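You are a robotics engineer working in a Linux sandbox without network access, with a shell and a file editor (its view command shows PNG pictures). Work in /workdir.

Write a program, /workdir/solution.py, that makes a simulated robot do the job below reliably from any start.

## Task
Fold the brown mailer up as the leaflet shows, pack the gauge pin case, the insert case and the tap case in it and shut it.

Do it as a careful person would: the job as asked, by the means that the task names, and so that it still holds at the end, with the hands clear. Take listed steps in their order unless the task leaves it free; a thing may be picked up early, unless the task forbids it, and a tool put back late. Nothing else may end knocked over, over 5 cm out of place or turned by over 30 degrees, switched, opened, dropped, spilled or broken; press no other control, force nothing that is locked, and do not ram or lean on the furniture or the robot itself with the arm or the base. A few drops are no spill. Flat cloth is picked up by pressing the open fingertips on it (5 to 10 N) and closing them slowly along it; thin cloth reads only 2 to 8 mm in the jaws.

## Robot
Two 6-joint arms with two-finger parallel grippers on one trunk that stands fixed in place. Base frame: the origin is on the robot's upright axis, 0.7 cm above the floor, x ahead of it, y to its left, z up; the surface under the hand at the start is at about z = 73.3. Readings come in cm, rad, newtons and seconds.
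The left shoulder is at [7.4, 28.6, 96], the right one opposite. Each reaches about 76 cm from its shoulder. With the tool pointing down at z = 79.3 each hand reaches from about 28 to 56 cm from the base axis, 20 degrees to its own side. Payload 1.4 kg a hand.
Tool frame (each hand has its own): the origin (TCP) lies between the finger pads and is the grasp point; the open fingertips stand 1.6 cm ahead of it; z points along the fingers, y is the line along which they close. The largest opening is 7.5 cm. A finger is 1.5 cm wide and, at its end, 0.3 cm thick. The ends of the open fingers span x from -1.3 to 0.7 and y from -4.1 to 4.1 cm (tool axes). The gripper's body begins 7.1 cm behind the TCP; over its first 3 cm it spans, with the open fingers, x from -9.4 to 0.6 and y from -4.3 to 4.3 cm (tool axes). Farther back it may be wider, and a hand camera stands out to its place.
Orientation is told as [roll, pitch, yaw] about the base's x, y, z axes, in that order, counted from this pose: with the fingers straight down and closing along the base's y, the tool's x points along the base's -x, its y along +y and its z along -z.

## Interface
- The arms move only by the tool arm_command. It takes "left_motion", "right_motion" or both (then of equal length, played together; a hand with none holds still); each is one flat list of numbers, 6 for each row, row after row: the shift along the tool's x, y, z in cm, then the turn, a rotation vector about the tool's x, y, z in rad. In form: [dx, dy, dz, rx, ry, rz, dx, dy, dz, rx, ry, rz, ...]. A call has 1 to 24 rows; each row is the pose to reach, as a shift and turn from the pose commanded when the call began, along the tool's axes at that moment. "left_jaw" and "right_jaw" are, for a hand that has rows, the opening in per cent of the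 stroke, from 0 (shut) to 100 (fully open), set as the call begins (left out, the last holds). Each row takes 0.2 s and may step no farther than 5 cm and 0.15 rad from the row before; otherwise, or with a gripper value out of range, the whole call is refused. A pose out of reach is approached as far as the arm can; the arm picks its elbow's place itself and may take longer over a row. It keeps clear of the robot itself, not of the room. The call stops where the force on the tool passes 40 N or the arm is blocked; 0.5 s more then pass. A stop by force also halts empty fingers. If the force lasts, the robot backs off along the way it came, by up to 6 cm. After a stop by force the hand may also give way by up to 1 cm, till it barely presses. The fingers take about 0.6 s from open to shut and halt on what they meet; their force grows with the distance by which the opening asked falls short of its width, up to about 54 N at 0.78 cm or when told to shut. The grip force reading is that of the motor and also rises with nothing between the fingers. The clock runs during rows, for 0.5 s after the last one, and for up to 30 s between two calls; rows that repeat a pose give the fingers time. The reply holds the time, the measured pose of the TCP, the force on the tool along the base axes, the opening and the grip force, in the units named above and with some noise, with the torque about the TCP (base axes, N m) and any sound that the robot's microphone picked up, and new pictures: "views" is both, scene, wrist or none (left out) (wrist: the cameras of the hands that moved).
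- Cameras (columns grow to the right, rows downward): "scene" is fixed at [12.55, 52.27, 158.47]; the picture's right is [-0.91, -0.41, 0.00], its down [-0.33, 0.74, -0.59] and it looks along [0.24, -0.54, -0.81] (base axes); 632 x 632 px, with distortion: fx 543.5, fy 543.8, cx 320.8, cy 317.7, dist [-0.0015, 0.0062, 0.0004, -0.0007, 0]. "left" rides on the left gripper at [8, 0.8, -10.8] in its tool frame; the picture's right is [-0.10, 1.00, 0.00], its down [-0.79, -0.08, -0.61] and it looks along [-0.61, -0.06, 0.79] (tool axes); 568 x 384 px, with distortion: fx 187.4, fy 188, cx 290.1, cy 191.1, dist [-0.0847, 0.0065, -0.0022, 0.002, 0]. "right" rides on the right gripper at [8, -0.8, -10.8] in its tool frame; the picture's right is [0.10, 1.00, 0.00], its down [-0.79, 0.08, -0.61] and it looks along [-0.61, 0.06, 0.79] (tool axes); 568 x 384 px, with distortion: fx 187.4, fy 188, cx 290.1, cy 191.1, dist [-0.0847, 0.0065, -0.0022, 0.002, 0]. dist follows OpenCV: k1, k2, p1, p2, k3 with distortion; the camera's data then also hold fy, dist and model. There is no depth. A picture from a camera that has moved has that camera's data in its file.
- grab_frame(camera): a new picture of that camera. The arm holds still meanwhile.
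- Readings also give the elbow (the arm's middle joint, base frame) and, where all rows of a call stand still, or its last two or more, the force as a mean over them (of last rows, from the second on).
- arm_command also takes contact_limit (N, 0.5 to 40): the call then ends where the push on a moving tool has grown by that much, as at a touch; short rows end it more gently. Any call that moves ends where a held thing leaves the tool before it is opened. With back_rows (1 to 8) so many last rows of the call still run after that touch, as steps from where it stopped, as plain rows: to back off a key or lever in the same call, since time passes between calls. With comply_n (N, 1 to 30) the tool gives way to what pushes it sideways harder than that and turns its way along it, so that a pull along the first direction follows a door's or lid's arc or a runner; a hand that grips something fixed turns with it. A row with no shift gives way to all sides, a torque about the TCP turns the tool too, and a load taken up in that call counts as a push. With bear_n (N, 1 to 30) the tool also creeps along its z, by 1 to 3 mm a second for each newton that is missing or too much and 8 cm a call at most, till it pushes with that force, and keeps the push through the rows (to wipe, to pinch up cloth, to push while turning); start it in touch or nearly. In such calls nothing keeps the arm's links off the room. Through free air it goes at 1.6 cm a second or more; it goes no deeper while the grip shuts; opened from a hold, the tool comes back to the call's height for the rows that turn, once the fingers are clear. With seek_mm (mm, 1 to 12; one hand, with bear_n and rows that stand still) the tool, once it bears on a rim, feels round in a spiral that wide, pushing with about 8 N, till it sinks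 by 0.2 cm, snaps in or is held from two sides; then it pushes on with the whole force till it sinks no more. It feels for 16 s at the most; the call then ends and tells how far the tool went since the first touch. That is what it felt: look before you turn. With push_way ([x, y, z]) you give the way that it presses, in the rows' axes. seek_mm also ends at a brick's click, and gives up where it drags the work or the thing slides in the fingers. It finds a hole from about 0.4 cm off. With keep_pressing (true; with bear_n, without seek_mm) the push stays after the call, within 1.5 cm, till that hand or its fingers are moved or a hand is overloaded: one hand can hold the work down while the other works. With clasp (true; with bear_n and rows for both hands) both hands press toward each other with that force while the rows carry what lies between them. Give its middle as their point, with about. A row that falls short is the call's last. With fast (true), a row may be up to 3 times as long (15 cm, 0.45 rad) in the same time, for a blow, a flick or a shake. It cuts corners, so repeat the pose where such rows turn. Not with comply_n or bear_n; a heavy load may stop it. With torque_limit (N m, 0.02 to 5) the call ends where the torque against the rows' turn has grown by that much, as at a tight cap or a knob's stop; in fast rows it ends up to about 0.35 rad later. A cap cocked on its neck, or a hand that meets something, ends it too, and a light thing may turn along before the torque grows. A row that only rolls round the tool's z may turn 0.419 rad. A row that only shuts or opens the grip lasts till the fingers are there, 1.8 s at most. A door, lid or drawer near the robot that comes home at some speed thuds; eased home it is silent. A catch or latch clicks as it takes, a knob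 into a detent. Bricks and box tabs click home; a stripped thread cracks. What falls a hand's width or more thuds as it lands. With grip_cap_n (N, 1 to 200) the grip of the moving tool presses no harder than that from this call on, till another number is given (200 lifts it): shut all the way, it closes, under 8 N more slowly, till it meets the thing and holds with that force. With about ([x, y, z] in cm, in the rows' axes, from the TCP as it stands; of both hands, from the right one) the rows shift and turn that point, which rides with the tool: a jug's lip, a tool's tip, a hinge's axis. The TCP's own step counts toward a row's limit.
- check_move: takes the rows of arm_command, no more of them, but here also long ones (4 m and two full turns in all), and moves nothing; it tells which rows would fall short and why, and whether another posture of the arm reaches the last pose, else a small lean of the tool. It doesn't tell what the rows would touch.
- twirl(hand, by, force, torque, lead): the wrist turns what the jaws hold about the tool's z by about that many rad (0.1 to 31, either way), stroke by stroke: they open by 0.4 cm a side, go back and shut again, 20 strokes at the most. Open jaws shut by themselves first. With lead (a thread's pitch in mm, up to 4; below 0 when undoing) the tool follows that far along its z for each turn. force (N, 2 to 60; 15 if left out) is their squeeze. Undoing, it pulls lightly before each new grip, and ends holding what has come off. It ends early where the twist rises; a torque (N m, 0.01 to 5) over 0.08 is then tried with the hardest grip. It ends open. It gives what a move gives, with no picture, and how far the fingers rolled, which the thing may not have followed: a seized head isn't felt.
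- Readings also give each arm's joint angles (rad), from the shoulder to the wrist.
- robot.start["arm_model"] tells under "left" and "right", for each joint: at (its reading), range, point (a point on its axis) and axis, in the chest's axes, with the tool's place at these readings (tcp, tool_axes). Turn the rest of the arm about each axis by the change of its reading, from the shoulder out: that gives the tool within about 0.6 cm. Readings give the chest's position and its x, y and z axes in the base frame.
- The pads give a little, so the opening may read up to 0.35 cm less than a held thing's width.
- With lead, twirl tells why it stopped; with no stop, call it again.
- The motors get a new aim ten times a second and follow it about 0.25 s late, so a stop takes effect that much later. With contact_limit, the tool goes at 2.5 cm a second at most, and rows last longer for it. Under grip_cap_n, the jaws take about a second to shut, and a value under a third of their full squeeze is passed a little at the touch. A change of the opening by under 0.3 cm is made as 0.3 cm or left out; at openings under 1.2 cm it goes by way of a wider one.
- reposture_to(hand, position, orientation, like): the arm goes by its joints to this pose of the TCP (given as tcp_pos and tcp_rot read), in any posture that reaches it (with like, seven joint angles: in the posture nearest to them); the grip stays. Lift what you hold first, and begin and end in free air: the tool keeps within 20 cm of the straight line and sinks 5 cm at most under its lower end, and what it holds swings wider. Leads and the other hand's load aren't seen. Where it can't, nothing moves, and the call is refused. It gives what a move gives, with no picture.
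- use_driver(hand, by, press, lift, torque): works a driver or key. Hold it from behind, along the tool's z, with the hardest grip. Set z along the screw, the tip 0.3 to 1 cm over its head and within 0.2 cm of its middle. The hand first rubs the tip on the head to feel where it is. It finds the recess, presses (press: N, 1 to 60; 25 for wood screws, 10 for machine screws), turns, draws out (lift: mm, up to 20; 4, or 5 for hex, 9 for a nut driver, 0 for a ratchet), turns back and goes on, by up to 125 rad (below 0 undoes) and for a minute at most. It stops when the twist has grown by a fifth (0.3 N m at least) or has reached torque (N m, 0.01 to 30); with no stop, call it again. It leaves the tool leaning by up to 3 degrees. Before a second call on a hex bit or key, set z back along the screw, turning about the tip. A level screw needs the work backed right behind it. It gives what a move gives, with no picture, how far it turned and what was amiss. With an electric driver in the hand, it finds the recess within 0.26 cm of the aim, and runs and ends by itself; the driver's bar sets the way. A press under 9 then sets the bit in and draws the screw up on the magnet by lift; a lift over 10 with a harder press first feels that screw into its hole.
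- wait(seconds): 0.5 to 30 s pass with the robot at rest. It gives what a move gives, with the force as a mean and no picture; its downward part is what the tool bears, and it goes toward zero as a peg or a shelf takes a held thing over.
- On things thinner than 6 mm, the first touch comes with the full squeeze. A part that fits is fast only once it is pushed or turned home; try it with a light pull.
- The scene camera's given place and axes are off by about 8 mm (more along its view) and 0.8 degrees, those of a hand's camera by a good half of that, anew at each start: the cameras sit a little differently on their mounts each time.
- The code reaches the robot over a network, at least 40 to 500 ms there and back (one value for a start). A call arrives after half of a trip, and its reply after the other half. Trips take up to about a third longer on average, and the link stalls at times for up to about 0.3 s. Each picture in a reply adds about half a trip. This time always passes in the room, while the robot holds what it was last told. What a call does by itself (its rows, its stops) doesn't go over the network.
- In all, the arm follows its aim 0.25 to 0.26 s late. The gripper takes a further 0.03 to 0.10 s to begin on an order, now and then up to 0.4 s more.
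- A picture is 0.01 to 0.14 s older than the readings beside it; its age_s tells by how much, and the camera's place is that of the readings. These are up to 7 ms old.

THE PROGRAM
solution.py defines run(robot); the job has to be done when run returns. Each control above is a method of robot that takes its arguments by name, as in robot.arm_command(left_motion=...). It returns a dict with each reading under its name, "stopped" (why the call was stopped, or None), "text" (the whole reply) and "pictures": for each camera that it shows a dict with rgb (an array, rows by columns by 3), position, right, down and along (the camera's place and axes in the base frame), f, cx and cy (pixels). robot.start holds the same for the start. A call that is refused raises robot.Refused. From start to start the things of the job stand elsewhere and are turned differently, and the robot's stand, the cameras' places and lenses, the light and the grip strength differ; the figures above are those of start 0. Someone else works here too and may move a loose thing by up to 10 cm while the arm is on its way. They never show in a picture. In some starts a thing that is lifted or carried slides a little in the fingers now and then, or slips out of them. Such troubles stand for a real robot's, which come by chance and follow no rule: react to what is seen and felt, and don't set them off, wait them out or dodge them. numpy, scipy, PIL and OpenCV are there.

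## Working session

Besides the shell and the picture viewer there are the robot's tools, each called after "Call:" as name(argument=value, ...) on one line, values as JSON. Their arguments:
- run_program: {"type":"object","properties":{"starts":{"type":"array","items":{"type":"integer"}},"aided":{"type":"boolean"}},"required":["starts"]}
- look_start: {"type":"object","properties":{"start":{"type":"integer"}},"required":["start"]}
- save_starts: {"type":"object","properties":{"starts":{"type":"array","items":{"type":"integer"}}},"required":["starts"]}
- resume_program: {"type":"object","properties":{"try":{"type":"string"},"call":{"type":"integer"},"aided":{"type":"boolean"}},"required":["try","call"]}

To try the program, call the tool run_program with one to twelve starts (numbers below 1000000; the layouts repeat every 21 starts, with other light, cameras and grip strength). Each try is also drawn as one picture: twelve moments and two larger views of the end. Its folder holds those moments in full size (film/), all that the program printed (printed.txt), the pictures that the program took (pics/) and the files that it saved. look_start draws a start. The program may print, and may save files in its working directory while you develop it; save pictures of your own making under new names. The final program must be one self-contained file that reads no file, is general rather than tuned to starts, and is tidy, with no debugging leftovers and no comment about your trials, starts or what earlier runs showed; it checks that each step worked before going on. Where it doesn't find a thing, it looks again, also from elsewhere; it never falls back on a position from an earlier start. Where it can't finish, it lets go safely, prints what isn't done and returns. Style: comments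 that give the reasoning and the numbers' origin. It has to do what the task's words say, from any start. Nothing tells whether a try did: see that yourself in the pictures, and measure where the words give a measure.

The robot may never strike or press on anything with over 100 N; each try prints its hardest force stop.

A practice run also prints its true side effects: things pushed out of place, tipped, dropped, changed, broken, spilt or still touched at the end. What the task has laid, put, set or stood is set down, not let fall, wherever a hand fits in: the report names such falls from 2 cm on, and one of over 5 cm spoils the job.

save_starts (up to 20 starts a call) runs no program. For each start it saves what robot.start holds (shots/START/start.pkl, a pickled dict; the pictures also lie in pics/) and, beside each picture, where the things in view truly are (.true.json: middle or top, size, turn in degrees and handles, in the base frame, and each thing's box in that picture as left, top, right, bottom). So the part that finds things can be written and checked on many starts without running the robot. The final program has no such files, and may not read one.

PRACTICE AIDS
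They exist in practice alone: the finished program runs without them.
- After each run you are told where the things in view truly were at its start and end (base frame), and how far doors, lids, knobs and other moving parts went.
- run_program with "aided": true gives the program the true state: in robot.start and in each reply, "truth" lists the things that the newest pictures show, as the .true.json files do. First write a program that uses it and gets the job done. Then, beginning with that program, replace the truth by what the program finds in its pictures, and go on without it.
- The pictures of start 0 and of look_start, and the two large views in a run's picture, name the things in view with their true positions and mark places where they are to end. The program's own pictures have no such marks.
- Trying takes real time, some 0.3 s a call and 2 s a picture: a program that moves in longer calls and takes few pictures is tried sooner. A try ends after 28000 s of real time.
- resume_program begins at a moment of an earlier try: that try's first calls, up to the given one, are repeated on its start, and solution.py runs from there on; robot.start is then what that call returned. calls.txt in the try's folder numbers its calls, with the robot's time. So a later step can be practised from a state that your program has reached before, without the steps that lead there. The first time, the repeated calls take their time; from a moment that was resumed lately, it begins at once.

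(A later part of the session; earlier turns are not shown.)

```bash
cd /workdir; cat src/a_base.py
```

```text
"""Folds a flat mailer, packs three cases in it and shuts it.

Lengths are in cm, forces in N, joint angles in rad and crease angles in degrees.
"""
import itertools
from collections import namedtuple
from functools import partial

import cv2
import numpy as np
from scipy.spatial.transform import Rotation

UP = np.array([0.0, 0.0, 1.0])
SIDE = {"left": 1, "right": -1}
OTHER = {"left": "right", "right": "left"}


class Trouble(Exception):
    """A step cannot be done as things stand."""


# ------------------------------------------------------------------ geometry

def vec(*parts):
    return np.array(parts, float)


def unit(v):
    v = np.asarray(v, float)
    return v / (np.linalg.norm(v, axis=-1, keepdims=True) + 1e-12)


def norm(v):
    return np.linalg.norm(v, axis=-1)


def dot(a, b):
    return (a * b).sum(-1)


def sind(a):
    return np.sin(np.radians(a))


def cosd(a):
    return np.cos(np.radians(a))


def wrap(a):
    return (a + np.pi) % (2 * np.pi) - np.pi


def turn(rotvec):
    return Rotation.from_rotvec(rotvec).as_matrix()


def turn_of(matrix):
    return Rotation.from_matrix(matrix).as_rotvec()


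def axes(z, x):
    """Axes with the given z, and x as near to the given one as may be."""
    z = unit(z)
    x = unit(np.asarray(x, float) - z * np.dot(x, z))
    return np.c_[x, np.cross(z, x), z]


# ------------------------------------------------------------------ the arms

# A hand's pose is that of the point midway between the fingertips, TIP ahead of the TCP.
# push and twist are the force and the torque that it is to put on the work there.
Pose = namedtuple("Pose", "p R push twist", defaults=(np.zeros(3), np.zeros(3)))
TIP = 1.6
STROKE = 7.5

# Link lengths and joint ranges, as robot.start["arm_model"] gives them.
SHOULDER = vec(6, 30, 96)
UPPER_ARM, FOREARM, WRIST_LINK, ELBOW_ZERO = 26.4, 25.225, 7.4, 1.811
WRIST = vec(-4.4, 0, -16.63 - TIP)
Q_LOW = vec(-2.58, -1.535, 0.035, -1.535, 0.035, -2.059)
Q_HIGH = vec(3.01, 2.059, 3.054, 1.535, 3.106, 2.059)

Chain = namedtuple("Chain", "p R points axes")


def chain(side, q):
    """The tip's pose, and a point on and the direction of each joint axis; q is (..., 6)."""
    s = SIDE[side]
    q1, q2, q3, q4, q5, q6 = np.moveaxis(np.asarray(q, float), -1, 0)[..., None]
    out = np.cos(q1) * vec(1, 0, 0) - s * np.sin(q1) * vec(0, 1, 0)
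    across = np.cos(q1) * vec(0, 1, 0) + s * np.sin(q1) * vec(1, 0, 0)

    def rising(a):
        return np.cos(a) * out + np.sin(a) * UP

    root = SHOULDER * [1, s, 1] + 0 * out
    shoulder = root + 2 * out
    elbow = shoulder + UPPER_ARM * rising(np.pi / 2 - q2)
    knuckle = elbow + FOREARM * rising(ELBOW_ZERO - q2 - q3)
    pitch = np.pi / 2 - q2 - q3 - q4
    wrist = knuckle + WRIST_LINK * rising(pitch)
    pivot = rising(pitch + np.pi / 2)
    z = np.sin(q5) * rising(pitch) - s * np.cos(q5) * across
    level = np.sin(q5) * across + s * np.cos(q5) * rising(pitch)
    x = -np.cos(q6) * pivot - s * np.sin(q6) * level
    y = np.cos(q6) * level - s * np.sin(q6) * pivot
    R = np.stack([x, y, z], -1)
    return Chain(wrist - R @ WRIST, R, np.stack([root, shoulder, elbow, knuckle, wrist, wrist], -2),
                 np.stack([-s * UP + 0 * out, across, across, across, s * pivot, -s * z], -2))


def joints_for(side, p, R):
    """Joint angles for tip poses, and how far (rad) they stay inside the arm's limits."""
    s = SIDE[side]
    x, y, z = np.moveaxis(R, -1, 0)
    wrist = p + R @ WRIST - SHOULDER * [1, s, 1]
    out = unit(wrist * [1, 1, 0])
    pitch = np.arctan2(dot(z, out), -z[..., 2]) - np.pi / 2
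    pivot = -np.sin(pitch)[..., None] * out + np.cos(pitch)[..., None] * UP
    far = dot(wrist, out) - 2 - WRIST_LINK * np.cos(pitch)
    high = wrist[..., 2] - WRIST_LINK * np.sin(pitch)
    span = np.hypot(far, high)
    bend = np.arccos(np.clip((span ** 2 - UPPER_ARM ** 2 - FOREARM ** 2) / (2 * UPPER_ARM * FOREARM), -1, 1))
    rise = np.arctan2(high, far) + np.arctan2(FOREARM * np.sin(bend), UPPER_ARM + FOREARM * np.cos(bend))
    q2 = np.pi / 2 - rise
    q3 = ELBOW_ZERO - np.pi / 2 + bend
    q = np.stack([-s * np.arctan2(out[..., 1], out[..., 0]), q2, q3, np.pi / 2 - pitch - q2 - q3,
                  np.arccos(np.clip(s * np.cross(z, out)[..., 2], -1, 1)),
                  np.arctan2(-s * dot(y, pivot), -dot(x, pivot))], -1)
    return q, np.minimum(np.minimum(q - Q_LOW, Q_HIGH - q).min(-1), (UPPER_ARM + FOREARM - span) / 10)


def jacobian(side, q):
    """The tip's shift (cm) and turn for one rad of each joint, 6 x 6."""
    c = chain(side, q)
    return np.r_[np.cross(c.axes, c.p - c.points).T, c.axes.T]


def beads(a, b, count, radius):
    """A row of spheres (x, y, z, r) from a to b."""
    centres = np.linspace(a, b, count, axis=-2)
    return np.concatenate([centres, np.full(centres.shape[:-1] + (1,), radius)], -1)


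# Spheres that fill the hand, in the tip's axes, sized from the robot's description and its
# pictures. A finger is a flat triangle: straight on the camera's side, with a heel opposite.
FINGER = np.vstack([beads((0.4, 0.15, -0.15), (-0.4, 0.15, -0.15), 2, 0.15),
                    beads((0.35, 0.25, -1.3), (-1.5, 0.25, -1.3), 3, 0.25),
                    beads((0.25, 0.35, -2.6), (-2.7, 0.35, -2.6), 3, 0.35),
                    beads((0, 0.65, -4.3), (-4.4, 0.65, -4.3), 4, 0.65),
                    beads((-0.5, 1.1, -7), (-8.3, 1.1, -7), 5, 1.2)])
PALM = np.vstack([beads((-0.5, y, -9.6), (-8.3, y, -9.6), 4, 1.5) for y in (-3.2, 0, 3.2)]
                 + [beads((-4.4, 0, -12.5), (-4.4, 0, -19), 3, 3.3), [(-8.3, 0, -12, 1.6)],
                    beads((0, 0, -13.9), (6, 0, -13.5), 4, 1.0), [(8.7, 0, -13.3, 2.2)]])
TIP_BEADS = 2 * np.count_nonzero(FINGER[:, 2] > -2)
FINGER_BEADS = 2 * len(FINGER)
HAND_BEADS = FINGER_BEADS + len(PALM)


def arm_beads(side, q, opening):
    """Spheres that fill the fingers from the tips on, the rest of the hand and the arm, in that order."""
    c = chain(side, q)
    finger = FINGER + [0, opening / 2, 0, 0]
    local = np.vstack([np.hstack([finger, finger * [1, -1, 1, 1]]).reshape(-1, 4), PALM])
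    centres = local[:, :3] @ np.swapaxes(c.R, -1, -2) + c.p[..., None, :]
    hand = np.concatenate([centres, 0 * centres[..., :1] + local[:, 3:]], -1)
    _, shoulder, elbow, knuckle, wrist, _ = np.moveaxis(c.points, -2, 0)
    motor = SIDE[side] * c.axes[..., 4, :]
    along = unit(knuckle - elbow)
    crank = elbow + 5.8 * np.cross(along, c.axes[..., 1, :]) + 1.4 * along
    return np.concatenate([hand, beads(wrist + 3.5 * motor, wrist + 7 * motor, 2, 3.5),
                           beads(knuckle, knuckle, 1, 4.4), beads(knuckle, crank, 7, 3.5),
                           beads(crank, elbow, 2, 5.2), beads(elbow, (elbow + shoulder) / 2, 4, 3.5)], -2)


# ------------------------------------------------------------------ the mailer

HALF_CARD = 0.15
HALF_DEPTH = 5.4   # from the floor's middle to the front and back creases
HALF_WIDTH = 9.8   # to the side creases
HEIGHT = 5.8

Panel = namedtuple("Panel", "parent outward crease outline")


def blank_panels():
    """The flat blank, measured in its pictures.

    The origin is the floor's middle, y points to the lid, and left is -x. A panel hangs on its
    parent by a crease that lies `crease` from the origin, square to `outward`.
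    """
    def mirror(outline):
        return [(-x, y) for x, y in reversed(outline)]

    def flip(outline):
        return [(x, -y) for x, y in reversed(outline)]

    def whole(half):
        return half + mirror(half)

    ear = [(9.5, 5.68), (14.2, 5.68), (14.5, 6.0), (14.5, 9.5), (12.0, 10.85), (9.5, 11.08)]
    inner = [(21.98, 1.7), (22.25, 1.8), (22.25, 3.8), (21.98, 3.9), (21.98, 4.82), (16.3, 5.15)]
    wing = [(8.7, 11.5), (10.4, 12.1), (11.7, 13.2), (12.9, 14.8), (13.6, 16.3), (13.6, 19.3), (8.7, 21.1)]
    rows = {
        "floor": (None, (0, 1), 0, whole([(9.8, -5.4), (9.8, 5.4)])),
        "front wall": ("floor", (0, -1), 5.4,
                       whole([(0.55, -10.25), (0.95, -10.65), (1.1, -11.2), (9.5, -11.2), (9.5, -5.4)])),
        "back wall": ("floor", (0, 1), 5.4, whole([(9.5, 5.4), (9.5, 11.2)])),
        "lid": ("back wall", (0, 1), 11.2, whole([(8.7, 11.2), (8.7, 21.7)])),
        "tuck flap": ("lid", (0, 1), 21.7,
                      whole([(8.35, 21.7), (8.15, 25.0), (7.8, 25.95), (7.2, 26.55), (6.3, 26.9)])),
    }
    for side, s, place in (("right", 1, list), ("left", -1, mirror)):
        rows[side + " front ear"] = ("front wall", (s, 0), 9.5, place(flip(ear)))
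        rows[side + " back ear"] = ("back wall", (s, 0), 9.5, place(ear))
        rows[side + " outer wall"] = ("floor", (s, 0), 9.8,
                                      place([(9.8, -5.55), (15.6, -5.55), (15.6, 5.55), (9.8, 5.55)]))
        rows[side + " wall top"] = (side + " outer wall", (s, 0), 15.6,
                                    place([(15.6, -5.2), (16.3, -5.2), (16.3, 5.2), (15.6, 5.2)]))
        rows[side + " inner wall"] = (side + " wall top", (s, 0), 16.3, place(flip(inner) + inner))
        rows[side + " lid wing"] = ("lid", (s, 0), 8.7, place(wing))
    return {name: Panel(parent, vec(*outward, 0), crease, np.c_[outline, np.zeros(len(outline))])
            for name, (parent, outward, crease, outline) in rows.items()}


PANELS = blank_panels()
NAMES = list(PANELS)
CREASES = NAMES[1:]
PANEL_LOW = np.array([panel.outline.min(0) for panel in PANELS.values()])
PANEL_HIGH = np.array([panel.outline.max(0) for panel in PANELS.values()])


class Mailer:
    """The floor's place p and axes R, and the angle of each crease."""

    def __init__(self, p, R, angles=None):
        self.p, self.R = p, R
        self.angles = {**dict.fromkeys(CREASES, 0.0), **(angles or {})}
        self.place = vec(p[0], p[1], np.arctan2(R[1, 0], R[0, 0]))
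        self.frames = {"floor": (p, R)}
        for name in CREASES:
            parent, outward, crease, _ = PANELS[name]
            origin, M = self.frames[parent]
            bend = cv2.Rodrigues(np.radians(self.angles[name]) * vec(outward[1], -outward[0], 0))[0]
            self.frames[name] = (origin + M @ (outward - bend @ outward) * crease, M @ bend)
        self.origins = np.array([self.frames[name][0] for name in NAMES])
        self.axes = np.array([self.frames[name][1] for name in NAMES])

    def bent(self, angles):
        return Mailer(self.p, self.R, {**self.angles, **angles})

    def put(self, place):
        return Mailer(vec(place[0], place[1], self.p[2]), turn(place[2] * UP), self.angles)

    def point(self, local, panel="floor"):
        origin, M = self.frames[panel]
        return origin + np.asarray(local, float) @ M.T

    def spread(self, points, panels):
        """Where points of the blank are, each on the panel with the given number."""
        return self.origins[panels] + np.einsum("nij,nj->ni", self.axes[panels], points)

    def pose(self, tip, z, x, push=(0, 0, 0), twist=(0, 0, 0), panel="floor"):
        """A hand's pose, given in the axes of one panel."""
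        M = self.frames[panel][1]
        return Pose(self.point(tip, panel), M @ axes(z, x), M @ vec(*push), M @ vec(*twist))

    def distance(self, points):
        """From each point to each panel's bounding rectangle."""
        local = np.einsum("...nj,njk->...nk", points[..., None, :] - self.origins, self.axes)
        return norm(local - np.clip(local, PANEL_LOW, PANEL_HIGH)) - HALF_CARD
```

```bash
cd /workdir; cat src/b_vision.py
```

```text
# ------------------------------------------------------------------ pictures

GRID = 4   # every fourth pixel is enough to compare areas


def sample(image, uv):
    """The image at the pixels uv (..., 2); zero beyond its border."""
    flat = np.clip(uv, -9, 3000).astype(np.float32).reshape(-1, 2)
    count = len(flat)
    rows = np.resize(flat, (count // 1024 + 1, 1024, 2))
    values = cv2.remap(image, rows, None, cv2.INTER_LINEAR)
    return values.reshape((-1,) + image.shape[2:])[:count].reshape(uv.shape[:-1] + image.shape[2:])


class View:
    """One picture, its camera, and how much each pixel looks like card."""

    def __init__(self, name, picture, grey=None):
        self.name, self.rgb = name, picture["rgb"]
        self.p = np.array(picture["position"], float)
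        self.R = axes(picture["along"], picture["right"])
        self.f = vec(picture["f"], picture.get("fy", picture["f"]))
        self.centre = vec(picture["cx"], picture["cy"])
        self.dist = np.array(picture.get("dist", np.zeros(5)), float)
        logs = np.log(cv2.GaussianBlur(self.rgb.astype(np.float32), (0, 0), 0.8) + 8)
        self.light = logs.mean(-1)
        tint = logs[..., :2] - logs[..., 1:]
        self.grey = self.commonest_tint(tint) if grey is None else grey
        self.red, self.yellow = np.moveaxis(tint - self.grey, -1, 0)
        # Against the grey bench, card has 0.2 to 0.7 more log(red / blue), whatever the light.
        self.card = np.clip((self.red + self.yellow) / 0.33, 0, 1) * (self.red > -0.15)
        rows, columns = self.light.shape
        self.pixels = np.stack(np.meshgrid(np.arange(0, columns, GRID), np.arange(0, rows, GRID)), -1)

    def commonest_tint(self, tint):
        """The camera's colour cast: the bench is the commonest bright, nearly grey thing."""
        pale = tint[(self.light > 4.7) & (norm(tint) < 0.16)]
        if len(pale) < 500:
            return np.zeros(2, np.float32)
        grey = np.median(pale, 0)
        for _ in range(3):
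            grey = np.median(pale[norm(pale - grey) <= np.median(norm(pale - grey))], 0)
        return grey

    def project(self, points):
        local = (points - self.p) @ self.R
        x, y = np.moveaxis(local[..., :2] / np.maximum(local[..., 2:], 0.05), -1, 0)
        k1, k2, p1, p2, _ = self.dist
        r2 = np.minimum(x * x + y * y, 9)
        gain = 1 + k1 * r2 + k2 * r2 * r2 + np.clip(2 * p1 * y + 2 * p2 * x, -0.1, 0.1)
        return np.stack([x * gain + p2 * r2, y * gain + p1 * r2], -1) * self.f + self.centre

    def rays(self, uv):
        flat = ((uv - self.centre) / self.f).reshape(-1, 1, 2)
        xy = cv2.undistortPointsIter(flat, np.eye(3), self.dist, None, None, (cv2.TERM_CRITERIA_COUNT, 12, 0))
        return unit(np.c_[xy[:, 0], np.ones(len(xy))] @ self.R.T).reshape(uv.shape[:-1] + (3,))

    def on_level(self, rays, z):
        """Where rays meet the level z; very far off if they don't."""
        return self.p + rays * ((z - self.p[2]) / np.minimum(rays[..., 2:], -1e-3))

    def mask_out(self, spheres, bench):
        """Marks what the robot hides, and weighs each pixel: +1 card, -1 no card, 0 unknown."""
        self.grid = self.rays(self.pixels)
        offset = spheres[:, :3] - self.p
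        far, radius = norm(offset), spheres[:, 3] + 0.4 + 0.012 * norm(offset)
        seen = (far > radius + 0.5) & (offset @ self.R[:, 2] > 1)
        limit = np.sqrt(1 - (radius[seen] / far[seen]) ** 2)
        self.clear = np.float32(~(self.grid @ unit(offset[seen]).T > limit).any(-1))
        vote = np.clip(4 * self.card[::GRID, ::GRID] - 2, -1, 1)
        # Beyond the bench much is brown: the floor, pallets, the leaflet's drawings.
        vote[(vote > 0) & ~bench.holds(self.on_level(self.grid, bench.z))] *= 0.1
        self.vote = vote * self.clear * (self.light[::GRID, ::GRID] > 3.3)


def panel_masks():
    masks = np.zeros((len(NAMES), 600, 600), np.uint8)
    for mask, panel in zip(masks, PANELS.values()):
        cv2.fillPoly(mask, [np.int32(np.round(panel.outline[:, :2] * 10 + 300))], 1)
    return masks.astype(bool)


def outline_samples():
    """Points every 6 mm along the cut edges and creases: place, outward normal, panel, is-crease."""
    rows = []
    for index, (name, panel) in enumerate(PANELS.items()):
        children = [k for k, child in enumerate(PANELS.values()) if child.parent == name]
        for a, b in zip(panel.outline, np.roll(panel.outline, -1, 0)):
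            along = unit(b - a)
            outward = np.cross(along, UP)
            for at in np.arange(0.3, norm(b - a) - 0.15, 0.6):
                point = a + along * at
                x, y, _ = np.int32((point + 0.3 * outward) * 10 + 300)
                if not PANEL_MASKS[children, y, x].any():
                    rows.append((*point, *outward, index, abs(point @ panel.outward - panel.crease) < 0.01))
    rows = np.array(rows)
    return rows[:, :3], rows[:, 3:6], rows[:, 6].astype(int), rows[:, 7] > 0


def carried_by(crease):
    """Which panels swing with a crease."""
    def hangs_on(name):
        return name == crease or (name is not None and hangs_on(PANELS[name].parent))
    return np.array([hangs_on(name) for name in NAMES])


PANEL_MASKS = panel_masks()
EDGE_POINT, EDGE_OUT, EDGE_PANEL, EDGE_IS_CREASE = outline_samples()
FACE_POINT, FACE_PANEL = (EDGE_POINT - 0.4 * EDGE_OUT)[::2], EDGE_PANEL[::2]
CARRIED = {name: carried_by(name) for name in CREASES}
EVERY_PANEL = np.ones(len(NAMES), bool)


def card_depth(mailer, origin, rays, panels=EVERY_PANEL):
    """How far each ray goes before it meets one of the panels."""
    depth = np.full(len(rays), np.inf)
    for k in np.flatnonzero(panels):
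        start, way = (origin - mailer.origins[k]) @ mailer.axes[k], rays @ mailer.axes[k]
        far = -start[2] / (way[:, 2] + 1e-12)
        x, y = np.clip((start[:2] + way[:, :2] * far[:, None]) * 10 + 300.5, 0, 599).astype(int).T
        depth = np.where(PANEL_MASKS[k, y, x] & (far > 0) & (far < depth), far, depth)
    return depth


Edges = namedtuple("Edges", "point uv normal across panel silhouette")


def visible_edges(mailer, view, panels=EVERY_PANEL):
    """The mailer's edges as a camera should see them."""
    angle = np.array([0] + [mailer.angles[name] for name in CREASES])[EDGE_PANEL]
    keep = panels[EDGE_PANEL] & (~EDGE_IS_CREASE | (abs(angle) > 30))
    panel = EDGE_PANEL[keep]
    M = mailer.axes[panel]
    point = mailer.spread(EDGE_POINT[keep], panel)
    outward = np.einsum("nij,nj->ni", M, EDGE_OUT[keep])
    face, along, sight = M[:, :, 2], np.cross(M[:, :, 2], outward), unit(point - view.p)
    across = unit(np.cross(along, sight))
    across *= np.sign((across * outward).sum(-1, keepdims=True))
    # A cut edge shows by its outer corner, a crease where the card's near face ends.
    corner = np.where(EDGE_IS_CREASE[keep], -(face * sight).sum(-1), (face * across).sum(-1))
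    far = norm(point - view.p)
    depth = card_depth(mailer, view.p, np.r_[sight, unit(point + 0.55 * across - view.p)])
    point = point + HALF_CARD * np.sign(corner)[:, None] * face
    uv = view.project(point)
    tangent = view.project(point + 0.05 * along) - uv
    normal = unit(tangent[:, ::-1] * [1, -1])
    normal *= np.sign(((view.project(point + 0.05 * across) - uv) * normal).sum(-1, keepdims=True))
    seen = (depth[:len(far)] > far - 0.25) & (sample(view.clear, uv / GRID) > 0.99) & (sight @ view.R[:, 2] > 0.4)
    return Edges(*(part[seen] for part in (point, uv, normal, across, panel, np.isinf(depth[len(far):]))))


def edge_strength(view, edges, reach):
    """How much like the expected edge the picture looks, pixel by pixel across each edge."""
    steps = np.arange(-reach - 1, reach + 2)
    line = edges.uv[:, None] + steps[:, None] * edges.normal[:, None]
    aside = 2.0 * edges.normal[:, None, ::-1] * [1, -1]
    uv = np.stack([line - aside, line, line + aside])
    card, light = sample(view.card, uv).mean(0), sample(view.light, uv).mean(0)
    clear = sample(view.clear, uv / GRID).min(0) > 0.99
    colour = (card[:, :-2] - card[:, 2:]) / 0.3 * edges.silhouette[:, None]
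    shade = abs(light[:, :-2] - light[:, 2:]) / 0.2
    # Where the colour changes it alone counts: flutes and shadows make false steps in the shade.
    strength = np.where(colour.max(1, keepdims=True, initial=0) > 0.7, colour, shade)
    return strength * (clear[:, :-2] & clear[:, 2:])


def fingertip_pixel(view, pose, opening, sign):
    """Where one fingertip's corner shows: the best match of a dark wedge near its nominal place."""
    wedge = vec((0.55, 0.03, 0), (0.55, 0.2, 0), (0.6, 0.65, -2.4), (-2.8, 0, -2.4), (-0.7, 0, -0.15))
    uv = view.project(pose.p + ((wedge + [0, opening / 2, 0]) * [1, sign, 1]) @ pose.R.T)
    zoom, half, reach = 4, 8, 18
    template = np.ones((2 * half * zoom + 1,) * 2, np.float32)
    cv2.fillConvexPoly(template, cv2.convexHull(np.int32(np.round((uv - uv[0] + half) * zoom))), 0)
    ticks = np.arange(-(half + reach) * zoom, (half + reach) * zoom + 1) / zoom
    patch = sample(np.exp(view.light), uv[0] + np.stack(np.meshgrid(ticks, ticks), -1))
    match = cv2.matchTemplate(patch, cv2.GaussianBlur(template, (0, 0), zoom), cv2.TM_CCOEFF_NORMED)
    _, score, _, at = cv2.minMaxLoc(match)
    return uv[0] + np.array(at) / zoom - reach, score


# ------------------------------------------------------------------ keeping track

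class Bench:
    """The work top: its height, its near edge (x = edge + slope * y), and its free depth."""

    def __init__(self):
        self.z, self.edge, self.slope, self.depth = 74.0, 15.0, 0.0, 65.0

    def inward(self, points):
        return points[..., 0] - self.edge - self.slope * points[..., 1]

    def holds(self, points):
        return (self.inward(points) > 1) & (self.inward(points) < self.depth) & (abs(points[..., 1]) < 65)


def spans(**sizes):
    ends = np.cumsum(list(sizes.values()))
    return {name: np.arange(end - size, end) for (name, size), end in zip(sizes.items(), ends)}


class Tracker:
    """A Kalman filter over all that the pictures can tell.

    It holds each arm's joint offsets (a steady part, and one that drifts with the posture), how
    each camera sits, the bench's height, and the mailer's pose and crease angles.
    """

    AT = spans(left_offset=6, left_drift=6, left_mount=6, right_offset=6, right_drift=6, right_mount=6,
               scene=6, bench=1, place=3, lift=3, creases=len(CREASES))
    DRIFT = np.radians(vec(0.12, 0.15, 0.15, 0.25, 0.25, 0.3))

    def __init__(self, start, poses):
        self.bench = Bench()
        self.grey, self.given, self.posture = {}, {}, {}
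        for name, picture in start["pictures"].items():
            view = View(name, picture)
            p, R = poses[name][:2] if name in SIDE else (np.zeros(3), np.eye(3))
            self.given[name] = ((view.p - p) @ R, R.T @ view.R)
        # The spreads are those that the robot's description names.
        arm = np.r_[np.radians([0.7, 0.7, 0.7, 1.8, 1.8, 1.8]), self.DRIFT, [0.5] * 3, [0.007] * 3]
        spread = np.r_[arm, arm, [1.0] * 3, [0.014] * 3, 1.0, np.full(6 + len(CREASES), 0.002)]
        self.x = np.zeros(len(spread))
        self.x[self.AT["bench"]] = self.bench.z
        self.P = np.diag(spread ** 2)
        self.refresh()

    def part(self, name):
        return self.x[self.AT[name]]

    def offset(self, side):
        """True joint angles minus their readings."""
        return self.part(side + "_offset") + self.part(side + "_drift")

    def refresh(self):
        (x, y, yaw), (lift, roll, pitch) = self.part("place"), self.part("lift")
        self.bench.z = self.part("bench")[0]
        self.mailer = Mailer(vec(x, y, self.bench.z + HALF_CARD + lift), turn([roll, pitch, 0]) @ turn(yaw * UP),
                             dict(zip(CREASES, np.degrees(self.part("creases")))))

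    def reset(self, index, value, spread):
        self.x[index] = value
        self.P[index, :] = self.P[:, index] = 0
        self.P[index, index] = np.square(spread)
        self.refresh()

    def crease_index(self, name):
        return self.AT["creases"][CREASES.index(name)]

    def assume(self, angles, spread=3.0):
        for name, angle in angles.items():
            self.reset(self.crease_index(name), np.radians(angle), np.radians(spread))

    def moved_to(self, side, q):
        """The drift is forgotten over about a radian of joint travel."""
        keep = np.exp(-norm(q - self.posture.get(side, q)))
        at = self.AT[side + "_drift"]
        self.posture[side] = q
        self.x[at] *= keep
        self.P[at, :] *= keep
        self.P[:, at] *= keep
        self.P[at, at] += (1 - keep ** 2) * self.DRIFT ** 2

    def aim(self, view):
        """Puts a view's camera where it is believed to be. Returns the state's entries that move
        it, and for each the twist (turn, shift of the origin) that it gives the camera."""
        p, R = self.given[view.name]
        if view.name in SIDE:
            arm = chain(view.name, view.q + self.offset(view.name))
            error, pivot, M = self.part(view.name + "_mount"), arm.p, arm.R
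            view.p = pivot + M @ turn(error[3:]) @ (p + error[:3])
        else:
            error, M = self.part("scene"), np.eye(3)
            view.p = pivot = p + error[:3]
        view.R = M @ turn(error[3:]) @ R
        twists = np.r_[np.c_[np.zeros((3, 3)), M.T], np.c_[M.T, np.cross(pivot, M.T)]]
        if view.name not in SIDE:
            return self.AT["scene"], twists
        joints = np.c_[arm.axes, np.cross(arm.points, arm.axes)]
        return np.concatenate([self.AT[view.name + k] for k in ("_offset", "_drift", "_mount")]), \
            np.r_[joints, joints, twists]

    def view(self, name, picture, spheres):
        view = View(name, picture, self.grey.get(name))
        view.q = self.posture.get(name)
        self.aim(view)
        view.mask_out(spheres, self.bench)
        return view

    def find_fingertips(self, view, opening):
        """The open fingertips, a known way apart, show where the camera sits on its hand."""
        self.aim(view)
        arm = chain(view.name, view.q + self.offset(view.name))
        found, scores = zip(*(fingertip_pixel(view, arm, opening, sign) for sign in (1, -1)))
        if min(scores) < 0.8:
            return None
        corners = arm.p + vec((0.55, opening / 2 + 0.07, 0), (0.55, -opening / 2 - 0.07, 0)) @ arm.R.T
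        off_ray = [np.eye(3) - np.outer(ray, ray) for ray in view.rays(np.array(found))]
        camera = np.linalg.solve(sum(off_ray), sum(M @ corner for M, corner in zip(off_ray, corners)))
        return self.part(view.name + "_mount")[:3] + (camera - view.p) @ arm.R

    def search_place(self, views, shift, swing, panels=EVERY_PANEL):
        """Slides and turns the mailer by up to so much, till its panels show as card in all views."""
        mailer, rng = self.mailer, np.random.default_rng(0)
        points = mailer.spread(FACE_POINT, FACE_PANEL)[panels[FACE_PANEL]] - mailer.p
        span = vec(shift, shift, swing)
        tries = np.r_[np.zeros((1, 3)), rng.uniform(-1, 1, (int(200 + 40 * shift ** 2 * swing), 3)) * span]
        for scatter in (1.2, 0.6, 0.3, 0):
            moved = points @ turn(tries[:, 2:] * UP).transpose(0, 2, 1) + mailer.p + (tries * [1, 1, 0])[:, None]
            votes = np.hstack([sample(view.vote, view.project(moved) / GRID) for view in views])
            # Bench where card should be speaks clearly; card may be any panel, so it counts less.
            score = np.minimum(votes, 0.25 * votes).sum(-1) - np.square(tries / span).sum(-1)
            best = tries[np.argsort(-score)[:12]]
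            tries = np.r_[best, np.repeat(best, 25, 0) + rng.normal(0, scatter, (300, 3)) * [1, 1, 0.08]]
        self.x[self.AT["place"]] += best[0]
        self.refresh()

    def scan_crease(self, views, creases, low, high):
        """Sets creases (all to one angle) so that what they carry agrees best with the pictures."""
        moving = CARRIED[creases[0]]
        angles = np.arange(low, high + 1, 3.0)
        scores = np.zeros(len(angles))
        shapes = [self.mailer.bent(dict.fromkeys(creases, angle)) for angle in angles]
        corners = np.concatenate([shape.point(PANELS[name].outline, name)
                                  for shape in shapes[::4] + shapes[-1:] for name in np.array(NAMES)[moving]])
        for view in views:
            rays, vote = view.rays(view.pixels).reshape(-1, 3), view.vote.ravel()
            middle = unit(unit(corners - view.p).mean(0))
            near = (vote != 0) & (rays @ middle > (unit(corners - view.p) @ middle).min() - 0.005)
            rays, vote = rays[near], vote[near]
            free = np.isinf(card_depth(self.mailer, view.p, rays, ~moving))
            cell = (GRID * norm(corners - view.p).mean() / view.f[0]) ** 2
            for k, shape in enumerate(shapes):
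                scores[k] += cell * vote[free][np.isfinite(card_depth(shape, view.p, rays[free], moving))].sum()
                strength = edge_strength(view, visible_edges(shape, view, moving), 2).max(1, initial=0)
                scores[k] += 0.6 * (np.minimum(strength, 1) - 0.5).sum()
        self.scores = angles, scores
        self.assume(dict.fromkeys(creases, angles[np.argmax(scores)]), 4.0)

    def fit(self, views, reaches=(0.8, 0.5, 0.3, 0.25)):
        """Pulls the whole state to the edges found within so many cm of the expected ones.
        Returns the share of the outline that was found."""
        prior, known = self.x.copy(), np.linalg.inv(self.P)
        for reach in reaches:
            H, g = known.copy(), known @ (prior - self.x)
            matched, expected = 0, 1
            for view in views:
                index, twists = self.aim(view)
                edges = visible_edges(self.mailer, view)
                if len(edges.uv) < 5:
                    continue
                miss, found = self.edge_misses(view, edges, reach)
                # Each edge point's motion across its line of sight, for each entry of the state.
                lever = np.c_[np.cross(edges.point, edges.across), edges.across]
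                J = np.zeros((len(miss), len(self.x)))
                J[:, index] = -lever @ twists.T
                self.fill_mailer_columns(J, edges)
                # Neighbouring points err alike, so each counts as a ninth of a measurement.
                error = np.hypot(0.05, 0.5 * norm(edges.point - view.p) / view.f[0]) * np.where(edges.silhouette, 1, 2)
                weight = found / (1 + (miss / np.maximum(reach / 3, error)) ** 2) / (3 * error) ** 2
                H += J.T @ (J * weight[:, None])
                g += J.T @ (weight * miss)
                matched += (found & edges.silhouette & (abs(miss) < 0.2)).sum()
                expected += edges.silhouette.sum()
            self.x += np.linalg.solve(H, g)
            self.refresh()
        self.P = np.linalg.inv(H)
        for view in views:
            self.aim(view)
        return matched / expected

    @staticmethod
    def edge_misses(view, edges, reach):
        """How far (cm) across each expected edge the best real one lies, and whether there is one."""
        scale = ((view.project(edges.point + 0.05 * edges.across) - edges.uv) * edges.normal).sum(-1) / 0.05
        limit = np.clip(reach * scale, 2.5, 30)
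        steps = np.arange(-int(limit.max()) - 1, int(limit.max()) + 2)
        strength = edge_strength(view, edges, steps[-1])
        at = np.argmax(strength * np.maximum(1 - 0.5 * (steps / limit[:, None]) ** 2, 0) * (abs(steps) <= limit[:, None]), 1)
        rows, at = np.arange(len(at)), np.clip(at, 1, len(steps) - 2)
        before, peak, after = (strength[rows, at + k] for k in (-1, 0, 1))
        fraction = np.clip((after - before) / np.maximum(4 * peak - 2 * before - 2 * after, 1e-3), -1, 1)
        return (steps[at] + fraction) / scale, peak > 0.5

    def fill_mailer_columns(self, J, edges):
        mailer = self.mailer
        moment = np.cross(edges.point - mailer.p, edges.across)
        J[:, self.AT["bench"]] = edges.across[:, 2:]
        J[:, self.AT["place"]] = np.c_[edges.across[:, :2], moment[:, 2]]
        J[:, self.AT["lift"]] = np.c_[edges.across[:, 2], moment[:, :2]]
        for name in CREASES:
            panel = PANELS[name]
            axis = mailer.frames[name][1] @ vec(panel.outward[1], -panel.outward[0], 0)
            on = CARRIED[name][edges.panel]
            arm = edges.point[on] - mailer.point(panel.outward * panel.crease, name)
            J[on, self.crease_index(name)] = np.cross(arm, edges.across[on]) @ axis
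```

```bash
cd /workdir; cat src/c_motion.py
```

```text
# ------------------------------------------------------------------ moving

# The joints are springs with friction. Each stops short of its aim by LAG (rad) and gives way
# by 1 rad for STIFFNESS (N cm), so aims are set ahead by the lag and by the load to be borne.
LAG = vec(5.5, 20, 14, 14, 13.5, 13) / 1000
STIFFNESS = vec(8000, 8000, 8000, 1200, 1000, 1000)
FINGERS_DOWN = np.diag([-1.0, 1.0, -1.0])
CHEST_LOW, CHEST_HIGH = vec(-10, -42, 84), vec(16, 42, 89.5)
ARM_GAP = 2.0   # the robot refuses to bring its arms much nearer to each other than this


def between(a, b, share):
    return Pose(a.p + (b.p - a.p) * share, a.R @ turn(turn_of(a.R.T @ b.R) * share),
                a.push + (b.push - a.push) * share, a.twist + (b.twist - a.twist) * share)


def apart(a, b):
    return norm(a.p - b.p), norm(turn_of(a.R.T @ b.R))


def shifted(pose, by):
    return Pose(pose.p + by, pose.R)


def gap_between(spheres, others):
    centres = spheres[..., :3]
    square = dot(centres, centres)[..., None] - 2 * centres @ others[:, :3].T + dot(others[:, :3], others[:, :3])
    return ((np.sqrt(abs(square)) - others[:, 3]).min(-1, initial=99) - spheres[..., 3]).min(-1)


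def chest_gap(spheres):
    return (norm(spheres[..., :3] - np.clip(spheres[..., :3], CHEST_LOW, CHEST_HIGH)) - spheres[..., 3]).min(-1)


class Arm:
    """What one arm reads, where it is wanted, and what it has been told for that."""

    def __init__(self, side, reply):
        self.side = side
        self.read(reply)
        self.told = self.goal = self.reading
        self.loaded = self.q.copy()
        self.heading = np.zeros(6)
        self.lead = np.array([-LAG, LAG])

    def read(self, reply):
        R = Rotation.from_euler("xyz", reply[self.side + "_tcp_rot"]).as_matrix() @ FINGERS_DOWN
        self.reading = Pose(reply[self.side + "_tcp_pos"] + TIP * R[:, 2], R)
        self.q = np.delete(reply[self.side + "_joint angles"], 2)   # the third entry is no real joint
        self.opening = reply[self.side + "_gripper_width"]
        self.force = np.array(reply[self.side + "_wrist_force"])

    def ahead(self):
        return self.lead.mean(0) + self.heading * (self.lead[1] - self.lead[0]) / 2

    def aim_for(self, goal, offset):
        """The pose to command next so that the hand truly comes to the goal."""
        q, room = joints_for(self.side, goal.p, goal.R)
        if room < -0.03:
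            raise Trouble(f"the {self.side} hand cannot reach {goal.p.round()}")
        loaded = q - offset + jacobian(self.side, q).T @ np.r_[goal.push, goal.twist] / STIFFNESS
        self.heading = np.clip(self.heading + (loaded - self.loaded) / 0.003, -1, 1)
        self.loaded, self.goal = loaded, goal
        return Pose(*chain(self.side, np.clip(loaded + self.ahead(), Q_LOW + 0.01, Q_HIGH - 0.01))[:2])

    def learn(self):
        """After a move through free air: corrects the lead by what is still missing."""
        miss = self.loaded - self.q
        if abs(miss).max() > 0.04:
            # Too much for friction: after a stop the robot counts from a pose of its own choice.
            self.told = Pose(*chain(self.side, self.q + self.ahead())[:2])
        else:
            self.lead += 0.8 * miss * [self.heading < -0.9, self.heading > 0.9]
            middle, half = self.lead.mean(0), np.clip((self.lead[1] - self.lead[0]) / 2, 0.5 * LAG, 1.8 * LAG)
            self.lead = np.array([middle - half, middle + half])
        self.heading = np.where(abs(miss) > 0.002, np.sign(miss), self.heading)


class Cell:
    """The robot together with what is known of its surroundings."""

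    def __init__(self, robot):
        self.robot = robot
        self.arms = {side: Arm(side, robot.start) for side in SIDE}
        self.tracker = Tracker(robot.start, {side: arm.reading for side, arm in self.arms.items()})
        self.bench = self.tracker.bench
        self.obstacles = {"leaflet": np.zeros((0, 4))}
        self.cases = {}
        self.take(robot.start)

    @property
    def mailer(self):
        return self.tracker.mailer

    def take(self, reply):
        self.reply = reply
        for side, arm in self.arms.items():
            arm.read(reply)

    def joints(self, side):
        return self.arms[side].q + self.tracker.offset(side)

    def pose(self, side):
        """Where the hand truly is, as far as is known."""
        return Pose(*chain(side, self.joints(side))[:2])

    def beads(self, side):
        return arm_beads(side, self.joints(side), self.arms[side].opening)

    def views(self, *cameras):
        for side, arm in self.arms.items():
            self.tracker.moved_to(side, arm.q)
        spheres = np.vstack([self.beads(side) for side in SIDE])
        return [self.tracker.view(name, self.robot.grab_frame(camera=name)["pictures"][name], spheres)
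                for name in cameras or ("left", "right", "scene")]

    def move(self, paths, speed=5.0, jaws=None, **options):
        """Takes hands along straight lines through their lists of poses, in step, at so many
        cm/s (a radian counts as 14 cm). jaws gives openings in cm. False if the robot stopped."""
        jaws = jaws or {}
        legs = max(len(path) for path in paths.values())
        aims = {side: [self.arms[side].told] for side in paths}
        for leg in range(legs):
            ends = {side: (self.arms[side].goal, path[min(leg, len(path) - 1)]) for side, path in paths.items()}
            length = max(max(apart(a, b)[0] + 0.3 * norm(a.push - b.push), 14 * apart(a, b)[1])
                         for a, b in ends.values())
            count = int(length / (0.2 * speed)) + 1
            for share in np.arange(1, count + 1) / count:
                steps = {side: (aims[side][-1], self.arms[side].aim_for(between(a, b, share), self.tracker.offset(side)))
                         for side, (a, b) in ends.items()}
                # A row may step 5 cm and 0.15 rad at most.
                parts = int(max(max(apart(a, b)[0] / 4.5, apart(a, b)[1] / 0.135) for a, b in steps.values())) + 1
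                for side, (a, b) in steps.items():
                    aims[side] += [between(a, b, k / parts) for k in range(1, parts + 1)]
        aims = {side: rows[1:] for side, rows in aims.items()}
        while any(aims.values()):
            # Rotation vectors get ambiguous near half a turn, so a call turns by 2 rad at most.
            count = min([24] + [k for side, rows in aims.items() for k, row in enumerate(rows[:24])
                                if apart(self.arms[side].told, row)[1] > 2])
            if not self.send({side: rows[:count] for side, rows in aims.items()}, jaws, options):
                return False
            aims, jaws = {side: rows[count:] for side, rows in aims.items()}, {}
        return True

    def send(self, aims, jaws, options):
        call = {side + "_jaw": float(np.clip(100 * opening / STROKE, 0, 100)) for side, opening in jaws.items()}
        for side, rows in aims.items():
            p, R = self.arms[side].told[:2]
            call[side + "_motion"] = [float(v) for row in rows for v in np.r_[
                (row.p - TIP * row.R[:, 2] - p + TIP * R[:, 2]) @ R, turn_of(R.T @ row.R)]]
        self.take(self.robot.arm_command(**call, **options))
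        cut_short = bool(self.reply["stopped"]) or "out of reach" in self.reply["text"]
        for side, rows in aims.items():
            arm = self.arms[side]
            arm.told = rows[-1]
            if self.reply["stopped"] or f"{side} hand out of reach" in self.reply["text"]:
                arm.told, arm.goal, arm.loaded = arm.reading, self.pose(side), arm.q
        return not cut_short

    def grip(self, side, opening, **options):
        """Sets the jaws and gives them a second."""
        self.move({side: [self.arms[side].goal] * 4}, jaws={side: opening}, **options)
        return self.arms[side].opening

    def settle(self, *sides, within=0.12):
        """Works off what friction has left of a move through free air."""
        for attempt in range(4):
            off = [side for side in sides if apart(self.pose(side), self.arms[side].goal)[0] > within]
            for side in off:
                arm = self.arms[side]
                arm.learn()
                wanted = joints_for(side, *arm.goal[:2])[0] - self.tracker.offset(side)
                arm.heading = np.where(abs(wanted - arm.q) > 0.002, np.sign(wanted - arm.q), arm.heading)
                arm.loaded = wanted
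            if not off:
                return
            self.move({side: [self.arms[side].goal] * 2 for side in off})

    def clearance(self, side, q, opening):
        """The least gap between an arm at the postures q and all else."""
        spheres = arm_beads(side, q, opening)
        others = np.vstack([self.beads(OTHER[side]) + [0, 0, 0, ARM_GAP - 1], *self.obstacles.values()])
        return np.min([chest_gap(spheres), gap_between(spheres, others), self.work_gap(spheres, self.mailer)], 0)

    def work_gap(self, spheres, mailer):
        """The least gap between spheres and the bench or the mailer."""
        gaps = np.minimum(spheres[..., 2] - self.bench.z, mailer.distance(spheres[..., :3]).min(-1))
        return (gaps - spheres[..., 3]).min(-1)

    def route(self, side, start, end, opening):
        """Postures from start to end that keep 1.5 cm from everything, except next to the two ends."""
        tight = self.clearance(side, np.array([start, end]), opening)

        def line(a, b, step=0.035):
            return np.linspace(a, b, int(norm((a - b) * [1, 1, 1, 0.6, 0.5, 0.3]) / step) + 2)

        def free(a, b):
            for q in (line(a, b, 0.15), line(a, b)):
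                need = np.minimum(tight[0] + 4 * norm(q - start), tight[1] + 4 * norm(q - end)) - 0.4
                if (self.clearance(side, q, opening) < np.minimum(need, 1.5)).any():
                    return False
            return True

        # Two trees of free straight lines grow from the ends till one line joins them.
        rng = np.random.default_rng(0)
        trees, way = ([[start]], [[end]]), [start, end] if free(start, end) else None
        for attempt in range(600):
            if way:
                break
            own, other = trees[attempt % 2], trees[1 - attempt % 2]
            branch = own[rng.integers(len(own))]
            toward = (PARKED, (start + end) / 2)[rng.integers(2)]
            q = branch[-1] + (toward - branch[-1]) * rng.random() + rng.normal(0, rng.uniform(0.05, 0.45), 6)
            q = np.clip(q, Q_LOW + 0.08, Q_HIGH - 0.08)
            if free(branch[-1], q):
                own.append(branch + [q])
                partner = min(other, key=lambda known: norm(known[-1] - q))
                if free(q, partner[-1]):
                    way = (own[-1] + partner[::-1])[::1 - 2 * (attempt % 2)]
        if not way:
            raise Trouble(f"no free way for the {side} hand")
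        k = 1
        while k < len(way) - 1:
            if free(way[k - 1], way[k + 1]):
                del way[k]
            else:
                k += 1
        return np.concatenate([line(a, b, 0.06)[1:] for a, b in zip(way, way[1:])])

    def travel(self, side, goal, opening=None):
        """Takes a hand through free air to a pose, around whatever is in the way."""
        arm = self.arms[side]
        end, room = joints_for(side, goal.p, goal.R)
        if room < 0:
            raise Trouble(f"the {side} hand cannot reach {goal.p.round()}")
        start = np.clip(self.joints(side), Q_LOW, Q_HIGH)
        way = chain(side, self.route(side, start, end, max(arm.opening, opening or 0)))
        self.tracker.moved_to(side, end - self.tracker.offset(side))
        if not self.move({side: [Pose(p, R) for p, R in zip(way.p, way.R)] + [goal]}, 22,
                         {} if opening is None else {side: opening}):
            raise Trouble(f"the {side} hand was stopped on its way")
        self.settle(side, within=0.8)


# A posture high up on the arm's own side, from which its camera overlooks the middle of the bench.
PARKED = joints_for("left", vec(37, 17, 97), axes((0.3, -0.45, -1), (-0.6, 1, 0)))[0]
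```

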